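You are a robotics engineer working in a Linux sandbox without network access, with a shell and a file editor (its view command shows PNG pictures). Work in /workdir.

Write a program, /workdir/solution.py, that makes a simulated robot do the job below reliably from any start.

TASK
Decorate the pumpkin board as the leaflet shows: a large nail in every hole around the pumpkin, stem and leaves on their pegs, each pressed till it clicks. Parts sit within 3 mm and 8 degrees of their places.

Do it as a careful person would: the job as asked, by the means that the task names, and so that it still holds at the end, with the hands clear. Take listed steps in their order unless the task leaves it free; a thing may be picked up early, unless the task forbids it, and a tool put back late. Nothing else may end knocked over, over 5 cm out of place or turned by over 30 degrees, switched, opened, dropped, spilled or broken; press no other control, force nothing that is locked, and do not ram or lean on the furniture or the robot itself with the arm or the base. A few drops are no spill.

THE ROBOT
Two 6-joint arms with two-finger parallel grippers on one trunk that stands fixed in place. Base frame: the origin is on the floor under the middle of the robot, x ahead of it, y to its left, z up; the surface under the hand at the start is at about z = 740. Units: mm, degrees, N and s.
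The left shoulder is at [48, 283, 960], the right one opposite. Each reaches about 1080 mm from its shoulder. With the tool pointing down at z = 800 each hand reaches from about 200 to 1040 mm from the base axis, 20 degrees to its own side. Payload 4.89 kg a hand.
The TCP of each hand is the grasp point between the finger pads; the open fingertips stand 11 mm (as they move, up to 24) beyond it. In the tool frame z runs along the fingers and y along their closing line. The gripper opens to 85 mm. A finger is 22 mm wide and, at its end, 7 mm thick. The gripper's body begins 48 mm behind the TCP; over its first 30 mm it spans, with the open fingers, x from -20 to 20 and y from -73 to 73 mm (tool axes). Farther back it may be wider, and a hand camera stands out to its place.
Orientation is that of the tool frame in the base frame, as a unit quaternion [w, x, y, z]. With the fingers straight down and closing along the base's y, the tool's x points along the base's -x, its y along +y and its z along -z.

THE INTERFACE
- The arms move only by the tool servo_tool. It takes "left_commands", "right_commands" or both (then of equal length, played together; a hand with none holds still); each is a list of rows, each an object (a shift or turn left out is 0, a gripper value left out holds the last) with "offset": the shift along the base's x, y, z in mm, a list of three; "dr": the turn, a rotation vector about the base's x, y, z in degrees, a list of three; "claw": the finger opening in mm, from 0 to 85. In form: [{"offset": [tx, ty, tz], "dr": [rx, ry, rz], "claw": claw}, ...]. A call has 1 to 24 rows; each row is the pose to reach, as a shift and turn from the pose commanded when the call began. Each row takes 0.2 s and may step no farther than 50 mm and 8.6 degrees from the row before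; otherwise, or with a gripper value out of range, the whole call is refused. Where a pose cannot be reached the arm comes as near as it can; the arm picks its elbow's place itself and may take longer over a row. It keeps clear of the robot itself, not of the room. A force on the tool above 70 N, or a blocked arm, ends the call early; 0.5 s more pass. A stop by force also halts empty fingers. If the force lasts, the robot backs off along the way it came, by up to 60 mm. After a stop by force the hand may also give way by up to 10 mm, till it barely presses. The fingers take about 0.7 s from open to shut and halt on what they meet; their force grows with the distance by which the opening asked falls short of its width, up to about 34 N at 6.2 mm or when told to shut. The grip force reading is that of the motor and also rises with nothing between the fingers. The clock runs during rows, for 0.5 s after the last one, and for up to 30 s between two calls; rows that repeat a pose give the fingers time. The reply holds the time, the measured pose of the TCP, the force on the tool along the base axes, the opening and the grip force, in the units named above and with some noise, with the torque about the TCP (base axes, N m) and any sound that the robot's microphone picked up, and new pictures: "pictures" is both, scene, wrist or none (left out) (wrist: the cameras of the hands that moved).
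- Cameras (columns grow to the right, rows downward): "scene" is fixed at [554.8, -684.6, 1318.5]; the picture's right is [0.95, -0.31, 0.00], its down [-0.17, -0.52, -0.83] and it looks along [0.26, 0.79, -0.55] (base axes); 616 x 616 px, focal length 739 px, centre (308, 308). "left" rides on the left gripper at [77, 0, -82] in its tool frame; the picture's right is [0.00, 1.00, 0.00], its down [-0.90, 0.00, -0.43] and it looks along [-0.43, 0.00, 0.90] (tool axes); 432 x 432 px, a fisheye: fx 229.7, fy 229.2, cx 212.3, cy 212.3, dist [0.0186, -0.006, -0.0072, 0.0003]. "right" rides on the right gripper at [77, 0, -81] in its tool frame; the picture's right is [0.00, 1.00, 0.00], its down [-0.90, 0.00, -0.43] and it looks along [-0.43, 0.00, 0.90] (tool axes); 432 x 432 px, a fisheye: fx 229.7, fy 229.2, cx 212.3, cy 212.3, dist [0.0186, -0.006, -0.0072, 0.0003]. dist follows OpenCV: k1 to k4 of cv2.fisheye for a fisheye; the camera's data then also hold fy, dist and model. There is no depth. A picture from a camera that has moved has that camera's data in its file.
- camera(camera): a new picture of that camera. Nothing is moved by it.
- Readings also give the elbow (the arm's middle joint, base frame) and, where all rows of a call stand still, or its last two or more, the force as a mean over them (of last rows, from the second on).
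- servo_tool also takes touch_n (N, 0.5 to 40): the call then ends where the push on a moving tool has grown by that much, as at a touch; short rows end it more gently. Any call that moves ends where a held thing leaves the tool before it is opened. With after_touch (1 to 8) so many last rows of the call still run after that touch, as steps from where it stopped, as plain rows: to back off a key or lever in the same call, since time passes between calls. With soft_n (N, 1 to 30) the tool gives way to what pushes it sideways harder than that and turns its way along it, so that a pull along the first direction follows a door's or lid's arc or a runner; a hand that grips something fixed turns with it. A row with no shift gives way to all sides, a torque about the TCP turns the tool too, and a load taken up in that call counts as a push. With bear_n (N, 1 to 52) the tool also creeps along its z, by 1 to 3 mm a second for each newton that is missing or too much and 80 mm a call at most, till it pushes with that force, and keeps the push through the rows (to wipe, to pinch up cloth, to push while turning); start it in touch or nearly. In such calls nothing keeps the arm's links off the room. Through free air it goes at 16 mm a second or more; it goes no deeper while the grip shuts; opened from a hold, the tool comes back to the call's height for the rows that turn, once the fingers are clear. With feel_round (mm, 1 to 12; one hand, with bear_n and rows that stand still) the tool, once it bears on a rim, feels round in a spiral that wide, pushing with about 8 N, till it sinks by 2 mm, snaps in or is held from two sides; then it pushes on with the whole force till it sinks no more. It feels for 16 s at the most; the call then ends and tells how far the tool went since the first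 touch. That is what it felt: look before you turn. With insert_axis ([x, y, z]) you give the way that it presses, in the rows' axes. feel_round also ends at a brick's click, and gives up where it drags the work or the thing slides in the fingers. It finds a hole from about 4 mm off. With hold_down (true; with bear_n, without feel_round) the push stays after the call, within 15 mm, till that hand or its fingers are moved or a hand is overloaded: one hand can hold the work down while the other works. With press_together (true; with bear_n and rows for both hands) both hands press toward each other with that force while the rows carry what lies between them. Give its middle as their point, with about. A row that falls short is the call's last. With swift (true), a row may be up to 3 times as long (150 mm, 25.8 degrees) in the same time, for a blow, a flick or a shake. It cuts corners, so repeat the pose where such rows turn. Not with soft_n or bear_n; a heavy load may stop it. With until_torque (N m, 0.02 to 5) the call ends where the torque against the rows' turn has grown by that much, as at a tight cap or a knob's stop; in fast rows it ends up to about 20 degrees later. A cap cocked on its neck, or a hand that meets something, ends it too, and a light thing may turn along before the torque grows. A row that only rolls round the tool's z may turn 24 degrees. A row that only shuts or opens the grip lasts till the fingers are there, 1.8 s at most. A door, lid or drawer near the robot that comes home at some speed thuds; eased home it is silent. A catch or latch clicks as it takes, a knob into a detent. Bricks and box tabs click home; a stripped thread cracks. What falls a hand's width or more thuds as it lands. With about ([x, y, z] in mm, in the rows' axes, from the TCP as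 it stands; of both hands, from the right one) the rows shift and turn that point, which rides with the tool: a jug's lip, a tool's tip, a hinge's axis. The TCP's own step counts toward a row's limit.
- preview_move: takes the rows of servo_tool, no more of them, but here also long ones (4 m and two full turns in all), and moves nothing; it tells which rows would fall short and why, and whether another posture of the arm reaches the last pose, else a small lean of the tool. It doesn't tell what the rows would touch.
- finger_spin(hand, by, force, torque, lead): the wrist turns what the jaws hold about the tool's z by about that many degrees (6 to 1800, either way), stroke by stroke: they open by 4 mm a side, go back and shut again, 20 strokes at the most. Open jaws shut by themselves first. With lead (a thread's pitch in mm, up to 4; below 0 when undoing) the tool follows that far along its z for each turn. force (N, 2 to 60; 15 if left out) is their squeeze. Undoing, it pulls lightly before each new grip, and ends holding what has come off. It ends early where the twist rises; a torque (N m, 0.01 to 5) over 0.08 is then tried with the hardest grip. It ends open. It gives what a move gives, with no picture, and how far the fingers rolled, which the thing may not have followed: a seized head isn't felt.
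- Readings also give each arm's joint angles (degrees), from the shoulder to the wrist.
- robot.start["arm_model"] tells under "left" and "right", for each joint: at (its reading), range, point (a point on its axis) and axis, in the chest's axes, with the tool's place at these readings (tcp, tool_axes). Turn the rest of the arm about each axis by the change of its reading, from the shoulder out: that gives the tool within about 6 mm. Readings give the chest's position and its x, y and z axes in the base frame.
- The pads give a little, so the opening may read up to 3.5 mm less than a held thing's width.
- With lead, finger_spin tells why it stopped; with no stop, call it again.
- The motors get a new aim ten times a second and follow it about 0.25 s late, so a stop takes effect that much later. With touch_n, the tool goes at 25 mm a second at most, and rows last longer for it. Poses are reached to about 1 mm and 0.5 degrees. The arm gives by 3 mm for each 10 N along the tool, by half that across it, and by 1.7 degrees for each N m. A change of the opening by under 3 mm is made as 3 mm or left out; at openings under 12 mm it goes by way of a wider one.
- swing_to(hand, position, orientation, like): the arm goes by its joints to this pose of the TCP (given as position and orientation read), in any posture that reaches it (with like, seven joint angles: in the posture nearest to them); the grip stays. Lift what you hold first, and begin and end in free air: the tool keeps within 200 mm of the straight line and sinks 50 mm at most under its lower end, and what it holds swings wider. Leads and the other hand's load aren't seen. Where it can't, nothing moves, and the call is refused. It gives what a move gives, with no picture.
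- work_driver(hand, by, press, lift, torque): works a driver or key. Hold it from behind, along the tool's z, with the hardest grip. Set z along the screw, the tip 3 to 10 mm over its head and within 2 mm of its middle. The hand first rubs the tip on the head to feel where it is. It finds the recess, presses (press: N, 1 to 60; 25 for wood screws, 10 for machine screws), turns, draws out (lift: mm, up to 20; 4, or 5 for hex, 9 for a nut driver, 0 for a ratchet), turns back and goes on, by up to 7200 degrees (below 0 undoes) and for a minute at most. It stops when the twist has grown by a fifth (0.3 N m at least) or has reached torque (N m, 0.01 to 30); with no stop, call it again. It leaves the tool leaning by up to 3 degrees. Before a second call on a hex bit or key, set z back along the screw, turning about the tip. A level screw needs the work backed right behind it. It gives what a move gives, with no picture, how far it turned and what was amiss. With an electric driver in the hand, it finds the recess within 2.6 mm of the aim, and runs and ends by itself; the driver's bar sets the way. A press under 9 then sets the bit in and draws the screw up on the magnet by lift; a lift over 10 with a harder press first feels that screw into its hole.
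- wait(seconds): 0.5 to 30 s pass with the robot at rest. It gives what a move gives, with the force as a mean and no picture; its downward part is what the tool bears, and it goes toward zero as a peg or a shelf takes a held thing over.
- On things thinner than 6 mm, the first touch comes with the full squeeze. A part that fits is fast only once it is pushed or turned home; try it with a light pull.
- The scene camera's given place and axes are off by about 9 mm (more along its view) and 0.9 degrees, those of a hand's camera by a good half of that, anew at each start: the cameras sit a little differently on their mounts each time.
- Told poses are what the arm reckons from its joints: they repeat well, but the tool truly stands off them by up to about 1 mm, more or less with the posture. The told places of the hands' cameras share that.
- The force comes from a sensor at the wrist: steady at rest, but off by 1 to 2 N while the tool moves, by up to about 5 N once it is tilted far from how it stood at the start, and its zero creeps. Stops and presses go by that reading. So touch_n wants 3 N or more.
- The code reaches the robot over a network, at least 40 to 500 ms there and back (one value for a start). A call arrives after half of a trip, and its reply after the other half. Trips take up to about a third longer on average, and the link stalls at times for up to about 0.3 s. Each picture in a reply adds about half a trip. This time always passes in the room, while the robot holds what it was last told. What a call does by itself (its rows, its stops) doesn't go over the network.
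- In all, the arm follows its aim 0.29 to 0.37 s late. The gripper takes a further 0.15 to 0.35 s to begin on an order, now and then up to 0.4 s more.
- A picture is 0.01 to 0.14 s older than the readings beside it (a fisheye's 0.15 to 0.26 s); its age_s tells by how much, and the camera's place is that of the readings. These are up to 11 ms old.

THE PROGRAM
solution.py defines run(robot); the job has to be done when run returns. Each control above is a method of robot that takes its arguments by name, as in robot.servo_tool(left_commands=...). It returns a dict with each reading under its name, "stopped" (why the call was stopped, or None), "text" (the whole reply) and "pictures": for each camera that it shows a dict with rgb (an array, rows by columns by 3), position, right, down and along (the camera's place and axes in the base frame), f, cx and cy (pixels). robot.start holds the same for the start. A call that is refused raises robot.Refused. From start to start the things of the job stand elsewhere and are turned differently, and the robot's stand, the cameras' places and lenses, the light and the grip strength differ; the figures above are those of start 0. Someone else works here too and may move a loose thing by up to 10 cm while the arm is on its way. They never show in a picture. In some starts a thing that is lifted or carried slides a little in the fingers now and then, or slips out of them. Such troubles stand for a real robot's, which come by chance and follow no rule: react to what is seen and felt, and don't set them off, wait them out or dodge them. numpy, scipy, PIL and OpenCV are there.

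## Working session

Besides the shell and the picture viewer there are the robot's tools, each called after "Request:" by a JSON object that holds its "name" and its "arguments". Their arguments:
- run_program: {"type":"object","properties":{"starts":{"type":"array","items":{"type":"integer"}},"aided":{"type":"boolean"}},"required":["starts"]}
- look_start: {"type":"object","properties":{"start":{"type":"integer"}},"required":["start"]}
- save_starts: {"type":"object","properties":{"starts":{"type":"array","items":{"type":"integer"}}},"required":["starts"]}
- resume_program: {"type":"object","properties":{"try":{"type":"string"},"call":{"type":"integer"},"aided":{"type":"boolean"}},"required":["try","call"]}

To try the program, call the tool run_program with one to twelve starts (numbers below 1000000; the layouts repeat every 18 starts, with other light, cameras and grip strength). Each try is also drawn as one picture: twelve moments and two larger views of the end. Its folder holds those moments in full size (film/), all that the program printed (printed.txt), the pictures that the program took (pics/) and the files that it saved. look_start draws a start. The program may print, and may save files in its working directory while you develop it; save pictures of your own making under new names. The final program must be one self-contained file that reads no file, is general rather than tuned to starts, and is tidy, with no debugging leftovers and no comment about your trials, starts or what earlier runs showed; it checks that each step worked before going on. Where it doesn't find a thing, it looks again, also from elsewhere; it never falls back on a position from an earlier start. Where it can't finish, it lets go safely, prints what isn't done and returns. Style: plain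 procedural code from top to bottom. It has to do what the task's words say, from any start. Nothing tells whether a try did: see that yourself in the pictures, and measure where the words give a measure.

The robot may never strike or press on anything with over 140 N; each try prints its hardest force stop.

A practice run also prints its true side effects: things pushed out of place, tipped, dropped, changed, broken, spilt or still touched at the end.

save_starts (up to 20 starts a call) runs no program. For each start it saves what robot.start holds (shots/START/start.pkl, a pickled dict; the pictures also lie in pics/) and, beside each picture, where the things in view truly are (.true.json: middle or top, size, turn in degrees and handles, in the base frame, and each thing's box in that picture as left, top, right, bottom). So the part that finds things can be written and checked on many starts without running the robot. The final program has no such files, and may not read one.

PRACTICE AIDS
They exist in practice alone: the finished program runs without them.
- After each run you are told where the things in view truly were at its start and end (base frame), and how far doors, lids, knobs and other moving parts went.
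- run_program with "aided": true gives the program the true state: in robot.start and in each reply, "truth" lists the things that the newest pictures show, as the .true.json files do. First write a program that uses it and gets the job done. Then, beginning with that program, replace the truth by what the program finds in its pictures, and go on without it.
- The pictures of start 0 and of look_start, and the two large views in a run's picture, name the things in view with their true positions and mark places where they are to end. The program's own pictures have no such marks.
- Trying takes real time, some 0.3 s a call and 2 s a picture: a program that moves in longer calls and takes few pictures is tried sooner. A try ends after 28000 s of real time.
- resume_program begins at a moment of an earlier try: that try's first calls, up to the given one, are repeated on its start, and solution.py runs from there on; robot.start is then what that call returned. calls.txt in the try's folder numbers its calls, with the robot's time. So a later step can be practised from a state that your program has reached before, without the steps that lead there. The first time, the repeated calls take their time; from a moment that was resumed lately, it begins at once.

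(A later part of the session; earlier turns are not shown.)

View /workdir/v/a.png

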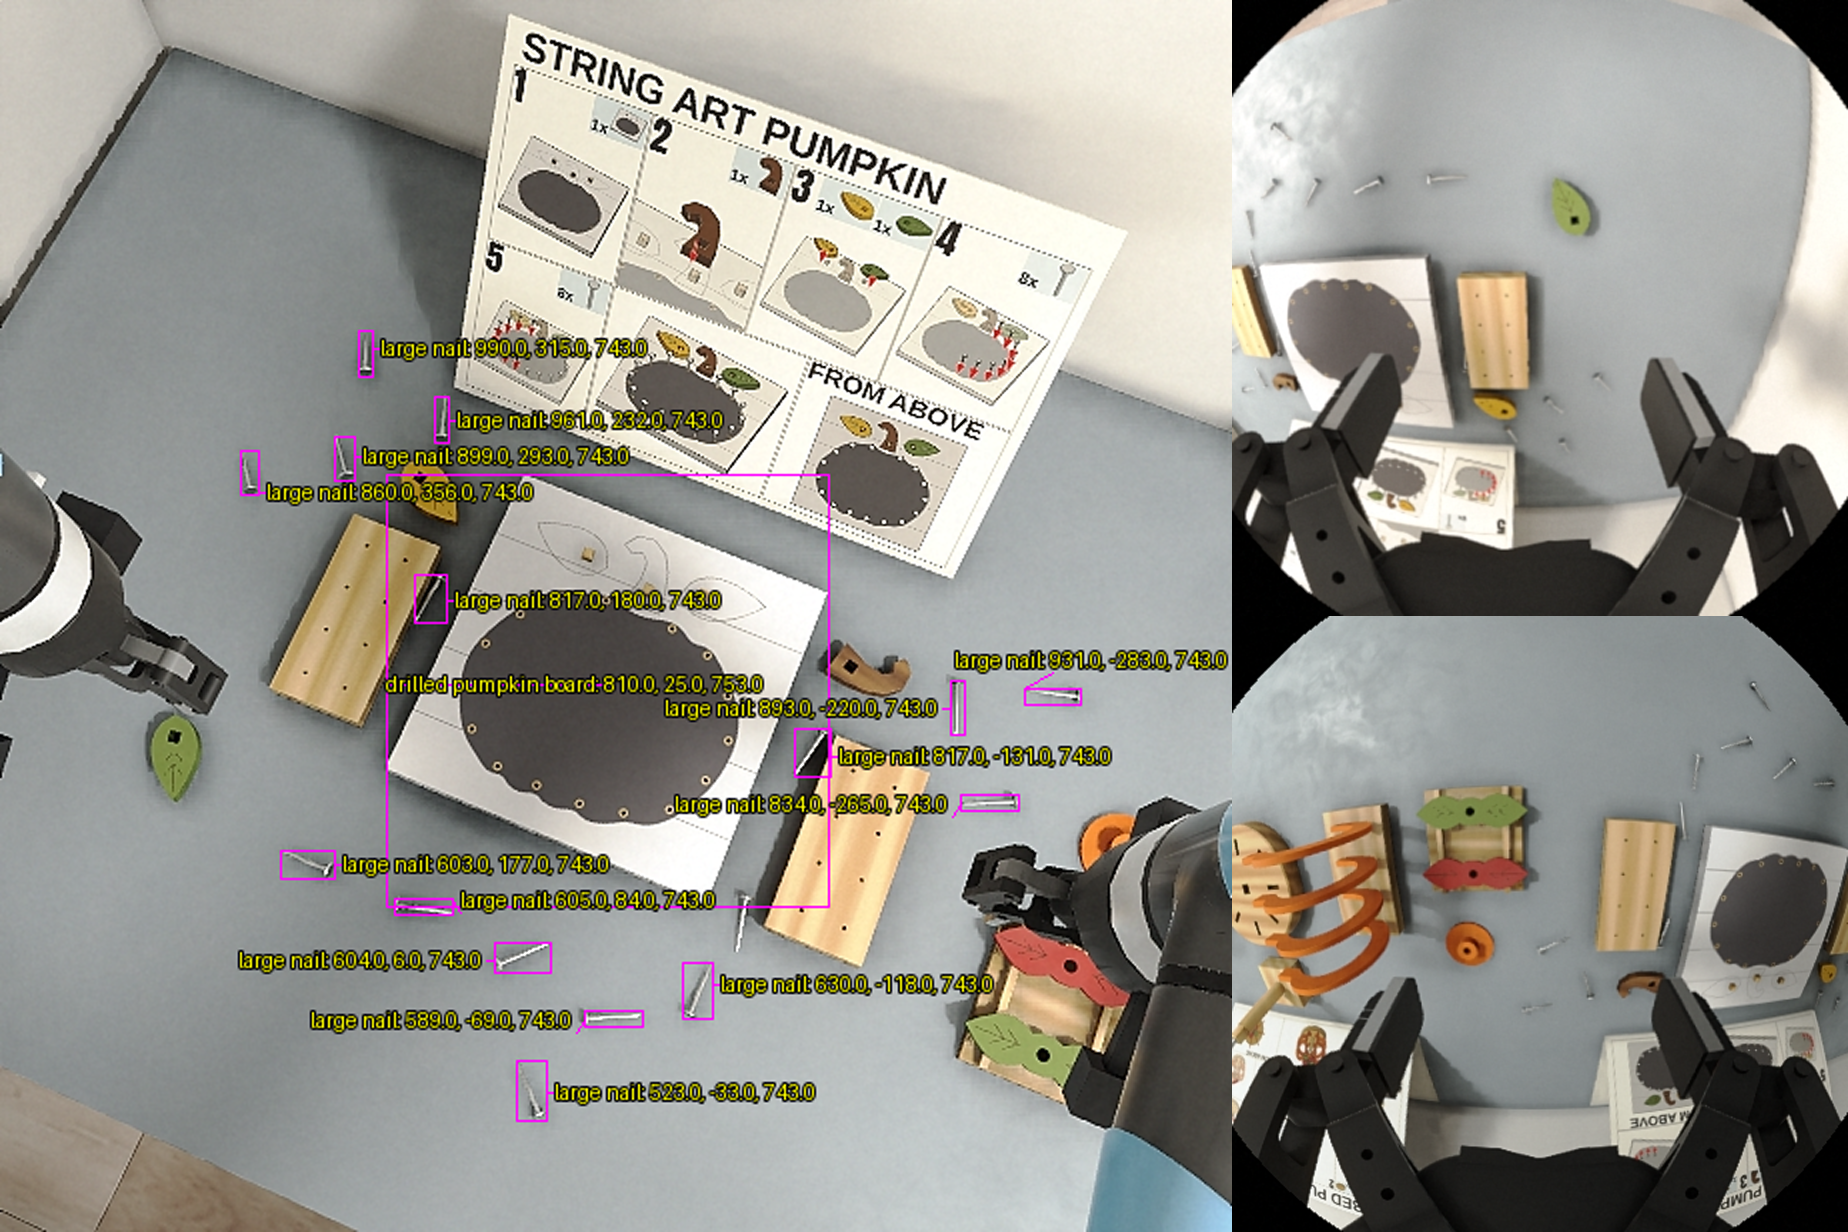

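```bash
mkdir -p /workdir/dev; cd /workdir/dev; cat > lib.py <<'EOF'
import numpy as np, cv2, time, pickle, os
from scipy.spatial.transform import Rotation as Rot
np.set_printoptions(precision=2, suppress=True, linewidth=200)
S = {}
DOWN = np.diag([-1.0, 1.0, -1.0])
def rotv(v): return Rot.from_rotvec(np.asarray(v, float), degrees=True).as_matrix()
def rz(a): return rotv([0, 0, a])
def ry(a): return rotv([0, a, 0])
def ori(yaw, tilt=0.0):
    "tilt>0: camera side goes up"
    return rz(yaw) @ ry(tilt) @ DOWN
def init(robot):
    S['robot'] = robot; S['r'] = robot.start; S['log'] = []
def pose(h, r=None):
    r = r or S['r']
    q = r[h + '_orientation']
    return np.array(r[h + '_position'], float), Rot.from_quat([q[1], q[2], q[3], q[0]]).as_matrix()
def call(name, **kw):
    r = getattr(S['robot'], name)(**kw)
    if 'left_position' in r: S['r'] = r
    return r
def rows_to(h, p, R=None, claw=None, step=40.0, astep=7.0, n=None):
    p0, R0 = pose(h)
    d = np.asarray(p, float) - p0
    w = np.zeros(3) if R is None else Rot.from_matrix(R @ R0.T).as_rotvec(degrees=True)
    n = n or max(1, int(np.ceil(max(np.linalg.norm(d) / step, np.linalg.norm(w) / astep))))
    return d, w, n
def move(h, p, R=None, claw=None, step=40.0, astep=7.0, hold=0, **kw):
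    while True:
        d, w, n = rows_to(h, p, R, claw, step, astep)
        m = min(n, 24 - hold)
        rows = [dict(offset=(d * (i + 1) / n).tolist(), dr=(w * (i + 1) / n).tolist()) for i in range(m)]
        if claw is not None:
            for x in rows: x['claw'] = float(claw)
        if m == n: rows += [rows[-1]] * hold
        r = call('servo_tool', **{h + '_commands': rows}, **kw)
        if r['stopped']: print('stopped', r['stopped'])
        if m == n or r['stopped']: return r
        if np.linalg.norm(rows_to(h, p, R)[0]) > np.linalg.norm(d) - 1 and np.linalg.norm(rows_to(h, p, R)[1]) > np.linalg.norm(w) - 1: return r
def grip(h, w, n=1):
    return call('servo_tool', **{h + '_commands': [dict(claw=float(w))] * n})
def snap(c, tag=''):
    r = call('camera', camera=c)
    pic = dict(r['pictures'][c]); pic['cam'] = c; pic['tag'] = tag
    pic['state'] = {k: v for k, v in S['r'].items() if k not in ('pictures', 'arm_model')}
    pic['truth'] = r.get('truth')
    S['log'].append(pic)
    return pic
def dump():
    pickle.dump(S['log'], open('log.pkl', 'wb'))
def show(h, tag=''):
    r = S['r']; p, R = pose(h)
    snd = [l for l in r['text'].split('\n') if not l.startswith(('left_', 'right_', 'chest', 'time'))]
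    print(tag, 't', r['time'], p, 'F', r[h + '_wrist_force'], 'M', r[h + '_moment'], 'open', r[h + '_opening'], r[h + '_gripper_force'], snd)
EOF
cat > mk.sh <<'EOF'
#!/bin/bash
cd /workdir/dev; cat "$@" > /workdir/solution.py
EOF
chmod +x mk.sh
cat > e1.py <<'EOF'
def run(robot):
    init(robot)
    t0=time.time()
    h='right'
    r=move(h,[800,25,900],ori(0)); print(r['text']); print(r.keys())
    r=robot.camera(camera='right'); print(r.keys()); print(r['text'])
    snap(h,'board900')
    move(h,[810,25,820],ori(0)); snap(h,'board820')
    move(h,[900,25,810],ori(0)); snap(h,'pegs')
    move(h,[604,6,830],ori(0)); 
    move(h,[604,6,790],ori(-22),claw=30); r=snap(h,'nail'); print(r['truth'])
    show(h)
    move(h,[700,-150,850],ori(0),claw=0); grip(h,0); show(h,'closed'); snap(h,'closed')
    move(h,[620,-100,850],ori(0))
    move('left',[620,150,880],ori(-90,-50)); show('left'); snap('left','look at right'); snap('scene')
    print('real',time.time()-t0)
    dump()
EOF
./mk.sh lib.py e1.py
```

```text
(no output)
```

Request:
{"name": "run_program", "arguments": {"starts": [7], "aided": true}}

```text
start 7: the program ran to its end; ended at 27 s after 17 calls; force stops 0; side effects: none; picture: runs/003_start7/film.png
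truly, at the start (base frame, mm): drilled pumpkin board middle [810.0, 25.0, 753.0], turned -90.0 degrees; large nail middle [605.0, 84.0, 743.0], turned -6.0 degrees; large nail middle [899.0, 293.0, 743.0], turned -29.0 degrees; large nail middle [961.0, 232.0, 743.0], turned 89.0 degrees; large nail middle [817.0, 180.0, 743.0], turned -118.0 degrees; large nail middle [589.0, -69.0, 743.0], turned -132.0 degrees; large nail middle [603.0, 177.0, 743.0], turned 159.0 degrees; large nail middle [860.0, 356.0, 743.0], turned 108.0 degrees; large nail middle [990.0, 315.0, 743.0], turned 93.0 degrees; large nail middle [817.0, -131.0, 743.0], turned 98.0 degrees; large nail middle [604.0, 6.0, 743.0], turned -112.0 degrees; large nail middle [630.0, -118.0, 743.0], turned 66.0 degrees; large nail middle [893.0, -220.0, 743.0], turned 130.0 degrees; large nail middle [931.0, -283.0, 743.0], turned 35.0 degrees; large nail middle [523.0, -33.0, 743.0], turned 116.0 degrees; large nail middle [834.0, -265.0, 743.0], turned 45.0 degrees
truly, at the end (base frame, mm): drilled pumpkin board middle [810.0, 25.0, 753.0], turned -90.0 degrees; large nail middle [605.0, 84.0, 743.0], turned -6.0 degrees; large nail middle [899.0, 293.0, 743.0], turned -29.0 degrees; large nail middle [961.0, 232.0, 743.0], turned 89.0 degrees; large nail middle [817.0, 180.0, 743.0], turned -118.0 degrees; large nail middle [589.0, -69.0, 743.0], turned -132.0 degrees; large nail middle [603.0, 177.0, 743.0], turned 159.0 degrees; large nail middle [860.0, 356.0, 743.0], turned 108.0 degrees; large nail middle [990.0, 315.0, 743.0], turned 93.0 degrees; large nail middle [817.0, -131.0, 743.0], turned 98.0 degrees; large nail middle [604.0, 6.0, 743.0], turned -112.0 degrees; large nail middle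 [630.0, -118.0, 743.0], turned 66.0 degrees; large nail middle [893.0, -220.0, 743.0], turned 130.0 degrees; large nail middle [931.0, -283.0, 743.0], turned 35.0 degrees; large nail middle [523.0, -33.0, 743.0], turned 116.0 degrees; large nail middle [834.0, -265.0, 743.0], turned 45.0 degrees
tilt': 84, 'foot_top_z': [734.0, 752.0]}, {'name': 'large nail', 'centre': [899.0, 293.0, 743.0], 'size': [11.0, 11.0, 40.0], 'yaw': -29.0, 'tilt': 84, 'foot_top_z': [734.0, 752.0]}, {'name': 'large nail', 'centre': [961.0, 232.0, 743.0], 'size': [11.0, 11.0, 40.0], 'yaw': 89.0, 'tilt': 84, 'foot_top_z': [734.0, 752.0]}, {'name': 'large nail', 'centre': [817.0, 180.0, 743.0], 'size': [11.0, 11.0, 40.0], 'yaw': -118.0, 'tilt': 84, 'foot_top_z': [734.0, 752.0]}, {'name': 'large nail', 'centre': [589.0, -69.0, 743.0], 'size': [11.0, 11.0, 40.0], 'yaw': -132.0, 'tilt': 84, 'foot_top_z': [734.0, 752.0]}, {'name': 'large nail', 'centre': [603.0, 177.0, 743.0], 'size': [11.0, 11.0, 40.0], 'yaw': 159.0, 'tilt': 84, 'foot_top_z': [734.0, 752.0]}, {'name': 'large nail', 'centre': [860.0, 356.0, 743.0], 'size': [11.0, 11.0, 40.0], 'yaw': 108.0, 'tilt': 84, 'foot_top_z': [734.0, 752.0]}, {'name': 'large nail', 'centre': [990.0, 315.0, 743.0], 'size': [11.0, 11.0, 40.0], 'yaw': 93.0, 'tilt': 84, 'foot_top_z': [734.0, 752.0]}, {'name': 'large nail', 'centre': [817.0, -131.0, 743.0], 'size': [11.0, 11.0, 40.0], 'yaw': 98.0, 'tilt': 84, 'foot_top_z': [734.0, 752.0]}, {'name': 'large nail', 'centre': [604.0, 6.0, 743.0], 'size': [11.0, 11.0, 40.0], 'yaw': -112.0, 'tilt': 84, 'foot_top_z': [734.0, 752.0]}, {'name': 'large nail', 'centre': [630.0, -118.0, 743.0], 'size': [11.0, 11.0, 40.0], 'yaw': 66.0, 'tilt': 84, 'foot_top_z': [734.0, 752.0]}, {'name': 'large nail', 'centre': [893.0, -220.0, 743.0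], 'size': [11.0, 11.0, 40.0], 'yaw': 130.0, 'tilt': 84, 'foot_top_z': [734.0, 752.0]}, {'name': 'large nail', 'centre': [931.0, -283.0, 743.0], 'size': [11.0, 11.0, 40.0], 'yaw': 35.0, 'tilt': 84, 'foot_top_z': [734.0, 752.0]}, {'name': 'large nail', 'centre': [523.0, -33.0, 743.0], 'size': [11.0, 11.0, 40.0], 'yaw': 116.0, 'tilt': 84, 'foot_top_z': [734.0, 752.0]}, {'name': 'large nail', 'centre': [834.0, -265.0, 743.0], 'size': [11.0, 11.0, 40.0], 'yaw': 45.0, 'tilt': 84, 'foot_top_z': [734.0, 752.0]}]
 t 14.3 [605.    6.2 790. ] F [0.1, 0.2, 0.1] M [-0.03, 0.03, 0.0] open 30.4 0.1 ["right joints allow a turn about the tool's z of: [120.0, -220.0]"]
closed t 18.7 [ 699.5 -149.7  850. ] F [-0.1, 0.0, -0.1] M [-0.01, 0.0, -0.01] open 0.0 28.3 ["right joints allow a turn about the tool's z of: [160.0, -180.0]"]
 t 25.3 [619.9 150.2 880. ] F [2.5, 1.4, 0.1] M [-0.12, 0.24, -0.22] open 85.3 0.1 ["left joints allow a turn about the tool's z of: [70.0, -270.0]"]
real 15.5868558883667
```

```bash
cd /workdir; ls -R runs/003_start7 | head -50; cut -c1-300 runs/003_start7/printed.txt | head -60; cat runs/003_start7/calls.txt | cut -c1-200
cat > dev/mont.py <<'EOF'
import sys,cv2,numpy as np,pickle
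def mont(ims,cols,out,size=None):
    if size: ims=[cv2.resize(i,(size,size),interpolation=cv2.INTER_CUBIC) for i in ims]
    while len(ims)%cols: ims.append(np.zeros_like(ims[0]))
    cv2.imwrite(out,np.vstack([np.hstack(ims[i:i+cols]) for i in range(0,len(ims),cols)]))
if __name__=='__main__':
    L=pickle.load(open(f'/workdir/runs/{sys.argv[1]}/log.pkl','rb'))
    cols=int(sys.argv[2]); size=int(sys.argv[3])
    if len(sys.argv)>4: L=[L[int(i)] for i in sys.argv[4].split(',')]
    ims=[]
    for p in L:
        im=p['rgb'][:,:,::-1]
        if len(sys.argv)>5 and p['cam']!='scene':
            x0,y0,w=map(int,sys.argv[5].split(',')); im=im[y0:y0+w,x0:x0+w]
        im=cv2.resize(im,(size,size),interpolation=cv2.INTER_CUBIC)
        cv2.putText(im,p['tag'],(5,20),0,0.6,(0,0,255),2); ims.append(im)
    mont(ims,cols,'/workdir/v/a.png')
EOF
python3 dev/mont.py 003_start7 2 800 0,1,3,5
```

```text
runs/003_start7:
calls.txt
film
film.png
log.pkl
pics
printed.txt
solution.py

runs/003_start7/film:
00_0s.png
01_6s.png
02_6s.png
03_12s.png
04_12s.png
05_17s.png
06_17s.png
07_25s.png
08_25s.png
09_26s.png
10_26s.png
11_27s.png

runs/003_start7/pics:
000_left.json
000_left.png
000_right.json
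000_right.png
000_scene.json
000_scene.png
002_right.json
002_right.png
003_right.json
003_right.png
006_right.json
006_right.png
008_right.json
008_right.png
012_right.json
012_right.png
016_right.json
016_right.png
020_left.json
020_left.png
021_scene.json
021_scene.png
time: 2.8
left_position: [652.4, 260.8, 998.6]
left_orientation: [0.0, 0.0, 1.0, 0.0]
left_wrist_force: [-0.3, 0.5, -0.7]
left_moment: [-0.07, -0.05, 0.0]
left_opening: 85.3
left_gripper_force: 0.1
left_joint angles: [2.5, 17.4, 0.0, 91.2, 108.6, 90.0, 2.5]
left_elbow: [187.0, 407.9, 1366.0]
right_position: [799.6, 24.6, 899.7]
right_orientation: [0.0, -0.001, 1.0, 0.0]
right_wrist_force: [-0.2, 0.5, 0.1]
right_moment: [-0.09, -0.06, 0.0]
right_opening: 85.3
right_gripper_force: 0.1
right_joint angles: [22.1, 58.5, 0.0, 37.3, 95.9, 90.0, 22.0]
right_elbow: [392.9, -277.1, 1182.1]
right joints allow a turn about the tool's z of: [150.0, -190.0]
chest position: [0.1, 0.1, 960.0]
chest axes: [[1.0, 0.0001, -0.0001], [-0.0001, 1.0, -0.0001], [0.0001, 0.0001, 1.0]]
dict_keys(['stopped', 'text', 'time', 'left_position', 'left_orientation', 'left_wrist_force', 'left_moment', 'left_opening', 'left_gripper_force', 'left_joint angles', 'left_elbow', 'right_position', 'right_orientation', 'right_wrist_force', 'right_moment', 'right_opening', 'right_gripper_force', '
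dict_keys(['stopped', 'text', 'taken', 'truth', 'pictures'])
taken
[{'name': 'drilled pumpkin board', 'centre': [810.0, 25.0, 753.0], 'size': [250.0, 250.0, 27.0], 'yaw': -90.0, 'tilt': 0, 'foot_top_z': [740.0, 767.0]}, {'name': 'large nail', 'centre': [605.0, 84.0, 743.0], 'size': [11.0, 11.0, 40.0], 'yaw': -6.0, 'tilt': 84, 'foot_top_z': [734.0, 752.0]}, {'name':
 t 14.3 [605.    6.2 790. ] F [0.1, 0.2, 0.1] M [-0.03, 0.03, 0.0] open 30.4 0.1 ["right joints allow a turn about the tool's z of: [120.0, -220.0]"]
closed t 18.7 [ 699.5 -149.7  850. ] F [-0.1, 0.0, -0.1] M [-0.01, 0.0, -0.01] open 0.0 28.3 ["right joints allow a turn about the tool's z of: [160.0, -180.0]"]
 t 25.3 [619.9 150.2 880. ] F [2.5, 1.4, 0.1] M [-0.12, 0.24, -0.22] open 85.3 0.1 ["left joints allow a turn about the tool's z of: [70.0, -270.0]"]
real 15.5868558883667
1 2.8 s servo_tool
2 3.3 s camera
3 3.9 s camera
4 5.8 s servo_tool
5 6.3 s camera
6 8.3 s servo_tool
7 8.8 s camera
8 11.7 s servo_tool
9 14.3 s servo_tool
10 14.8 s camera
11 17.4 s servo_tool
12 18.7 s servo_tool
13 19.2 s camera
14 21.1 s servo_tool
15 25.3 s servo_tool
16 25.8 s camera
17 26.4 s camera
```

View /workdir/v/a.png

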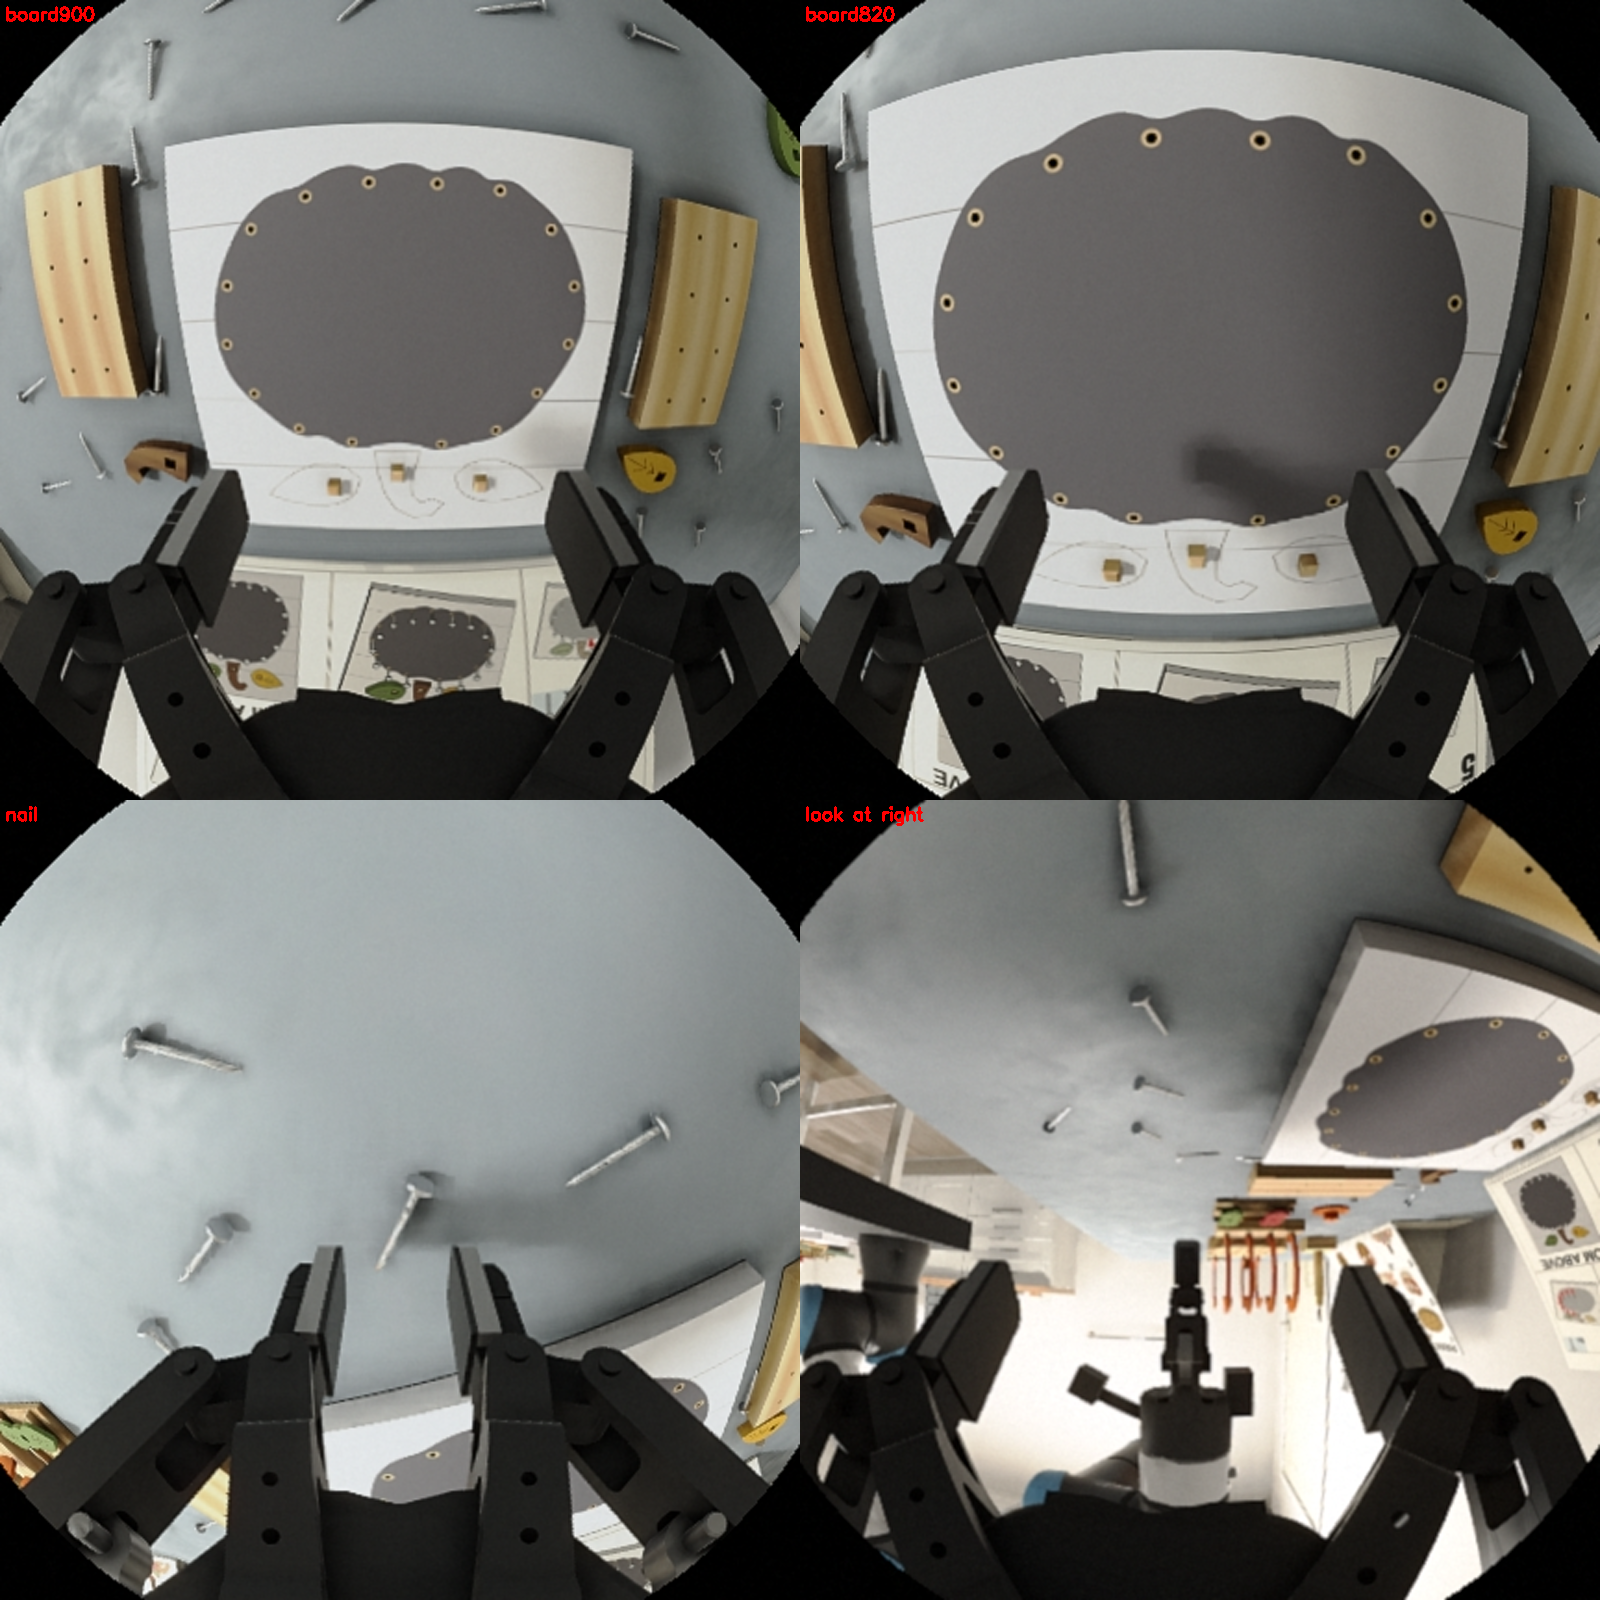

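```bash
cd /workdir/dev; cat > e2.py <<'EOF'
def aim(h, target, dist, yaw, tilt):
    R=ori(yaw,tilt)
    cam=np.array([77,0,-81.5]); al=np.array([-.43,0,.9]); 
    d=R@np.array([-.15,0,.99])
    return np.array(target)-d*dist-R@cam, R
def run(robot):
    init(robot)
    for h,sg in (('right',1),('left',-1)):
        p0,R0=pose(h)
        for (x,y,z,yaw,tilt) in [(790,10,900,0,0),(790,10,830,0,0),(780,-20,860,50,0),(760,30,860,100,0),(760,-10,880,140,0),(760,-10,880,60,-25),(800,-50,850,-50,0),(750,-60,870,-100,0),(760,-60,830,-100,25),(760,-60,950,0,20),(850,-60,830,0,-20)]:
            y=25+(y-25)*sg
            move(h,[x,y,z],ori(yaw*sg,tilt),hold=1); show(h); snap(h,'cal')
        for w in (60,40,20,12,6,0):
            grip(h,w,2); snap(h,'open%d'%w)
        grip(h,85)
        if h=='right':
            for (x,y,z,yaw,tilt) in [(900,-170,810,0,0),(930,-170,800,0,15),(890,-170,800,60,0),(890,-170,800,-60,0)]:
                move(h,[x,y,z],ori(yaw*sg,tilt),hold=1); show(h); snap(h,'stem')
        else:
            for (x,y,z,yaw,tilt) in [(890,220,810,0,0),(920,220,800,0,15),(890,220,800,60,0),(890,220,800,-60,0)]:
                move(h,[x,y,z],ori(yaw*sg,tilt),hold=1); show(h); snap(h,'yellow')
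            for (x,y,z,yaw,tilt) in [(630,340,810,0,0),(660,340,800,0,15),(630,340,800,60,0),(630,340,800,-60,0)]:
                move(h,[x,y,z],ori(yaw*sg,tilt),hold=1); show(h); snap(h,'green')
            for (x,y,z,yaw,tilt) in [(900,80,800,0,0),(900,80,800,-60,0),(900,80,800,-100,0),(920,60,800,0,-10)]:
                move(h,[x,y,z+30],ori(yaw,tilt),hold=1); show(h); snap(h,'pegs')
        move(h,pose(h)[0]+[0,0,100]); move(h,p0,R0)
    dump()
EOF
./mk.sh lib.py e2.py
```

```text
(no output)
```

Request:
{"name": "run_program", "arguments": {"starts": [7]}}

```text
start 7: the program ran to its end; ended at 190 s after 106 calls; force stops 0; side effects: none; picture: runs/004_start7/film.png
truly, at the start (base frame, mm): drilled pumpkin board middle [810.0, 25.0, 753.0], turned -90.0 degrees; large nail middle [605.0, 84.0, 743.0], turned -6.0 degrees; large nail middle [899.0, 293.0, 743.0], turned -29.0 degrees; large nail middle [961.0, 232.0, 743.0], turned 89.0 degrees; large nail middle [817.0, 180.0, 743.0], turned -118.0 degrees; large nail middle [589.0, -69.0, 743.0], turned -132.0 degrees; large nail middle [603.0, 177.0, 743.0], turned 159.0 degrees; large nail middle [860.0, 356.0, 743.0], turned 108.0 degrees; large nail middle [990.0, 315.0, 743.0], turned 93.0 degrees; large nail middle [817.0, -131.0, 743.0], turned 98.0 degrees; large nail middle [604.0, 6.0, 743.0], turned -112.0 degrees; large nail middle [630.0, -118.0, 743.0], turned 66.0 degrees; large nail middle [893.0, -220.0, 743.0], turned 130.0 degrees; large nail middle [931.0, -283.0, 743.0], turned 35.0 degrees; large nail middle [523.0, -33.0, 743.0], turned 116.0 degrees; large nail middle [834.0, -265.0, 743.0], turned 45.0 degrees
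truly, at the end (base frame, mm): drilled pumpkin board middle [810.0, 25.0, 753.0], turned -90.0 degrees; large nail middle [605.0, 84.0, 743.0], turned -6.0 degrees; large nail middle [899.0, 293.0, 743.0], turned -29.0 degrees; large nail middle [961.0, 232.0, 743.0], turned 89.0 degrees; large nail middle [817.0, 180.0, 743.0], turned -118.0 degrees; large nail middle [589.0, -69.0, 743.0], turned -132.0 degrees; large nail middle [603.0, 177.0, 743.0], turned 159.0 degrees; large nail middle [860.0, 356.0, 743.0], turned 108.0 degrees; large nail middle [990.0, 315.0, 743.0], turned 93.0 degrees; large nail middle [817.0, -131.0, 743.0], turned 98.0 degrees; large nail middle [604.0, 6.0, 743.0], turned -112.0 degrees; large nail middle [630.0, -118.0, 743.0], turned 66.0 degrees; large nail middle [893.0, -220.0, 743.0], turned 130.0 degrees; large nail middle [931.0, -283.0, 743.0], turned 35.0 degrees; large nail middle [523.0, -33.0, 743.0], turned 116.0 degrees; large nail middle [834.0, -265.0, 743.0], turned 45.0 degrees
 0.0 ["left joints allow a turn about the tool's z of: [290.0, -60.0]"]
 t 111.4 [760.3 110.2 829.6] F [1.4, 0.4, 0.7] M [-0.02, 0.19, -0.05] open 85.3 0.0 ["left joints allow a turn about the tool's z of: [280.0, -60.0]"]
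 t 116.4 [760.  109.8 949.9] F [-0.8, 1.0, -1.4] M [-0.13, -0.04, 0.04] open 85.3 0.1 ["left joints allow a turn about the tool's z of: [180.0, -160.0]"]
 t 119.7 [849.4 110.  830.3] F [0.6, -0.3, 1.7] M [0.02, 0.17, 0.02] open 85.3 0.1 ["left joints allow a turn about the tool's z of: [180.0, -160.0]"]
 t 140.3 [890.3 220.  810.2] F [0.0, -0.5, -0.4] M [0.07, 0.0, 0.0] open 84.8 0.0 ["left joints allow a turn about the tool's z of: [180.0, -170.0]"]
 t 142.8 [911.1 219.7 803.1] F [-0.5, 0.3, -0.1] M [-0.04, -0.07, 0.01] open 84.8 0.1 ['left hand out of reach, approached as far as the arm can: row 3 (row 3: joint 3 at its end (1 is at the shoulder); short by 9.0 mm and 4.0 degrees)', "left joints allow a turn about the tool's z of: [170.0, -170.0]"]
 t 146.6 [889.8 220.8 799.4] F [0.4, 0.5, 0.2] M [-0.07, 0.06, -0.01] open 84.8 0.0 ["left joints allow a turn about the tool's z of: [120.0, -230.0]"]
 t 152.3 [890.2 220.2 799.2] F [0.2, 0.6, 0.2] M [-0.11, 0.04, 0.0] open 84.8 0.1 ["left joints allow a turn about the tool's z of: [240.0, -110.0]"]
 t 156.1 [629.5 339.7 810.5] F [0.0, 0.1, 0.0] M [-0.01, 0.02, 0.0] open 84.8 0.0 ["left joints allow a turn about the tool's z of: [170.0, -180.0]"]
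 t 158.9 [660.2 339.4 800.2] F [-0.8, 0.2, -1.0] M [-0.04, -0.07, 0.01] open 84.8 0.0 ["left joints allow a turn about the tool's z of: [170.0, -180.0]"]
 t 162.7 [630.1 340.2 800.3] F [0.4, 0.3, 0.7] M [-0.04, 0.07, 0.0] open 84.8 0.1 ["left joints allow a turn about the tool's z of: [110.0, -240.0]"]
 t 168.4 [630.  340.2 799.8] F [0.5, 0.1, -0.2] M [-0.03, 0.09, -0.01] open 84.8 0.2 ["left joints allow a turn about the tool's z of: [230.0, -120.0]"]
 t 172.5 [899.8  79.8 829.3] F [-0.6, 0.6, 0.0] M [-0.11, -0.08, -0.01] open 84.8 0.0 ["left joints allow a turn about the tool's z of: [180.0, -160.0]"]
 t 176.3 [900.3  80.3 830.7] F [-0.3, 0.3, 0.5] M [-0.05, -0.03, 0.0] open 84.8 0.1 ["left joints allow a turn about the tool's z of: [120.0, -220.0]"]
 t 179.5 [900.3  80.3 829.7] F [0.2, -0.1, 0.0] M [0.01, 0.03, -0.01] open 84.8 0.1 ["left joints allow a turn about the tool's z of: [80.0, -260.0]"]
 t 184.6 [919.7  59.7 830.6] F [0.7, 0.2, -0.2] M [-0.05, 0.12, 0.0] open 84.8 0.1 ["left joints allow a turn about the tool's z of: [190.0, -160.0]"]
```

```bash
cd /workdir; grep -o "out of reach.*degrees)" runs/004_start7/printed.txt; python3 dev/mont.py 004_start7 3 600 15,16,17,39,43,46,48,7,8
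```

```text
out of reach, approached as far as the arm can: row 2 (row 2: joint 3 at its end (1 is at the shoulder); short by 6.0 mm and 3.0 degrees)
out of reach, approached as far as the arm can: row 3 (row 3: joint 3 at its end (1 is at the shoulder); short by 9.0 mm and 4.0 degrees)
```

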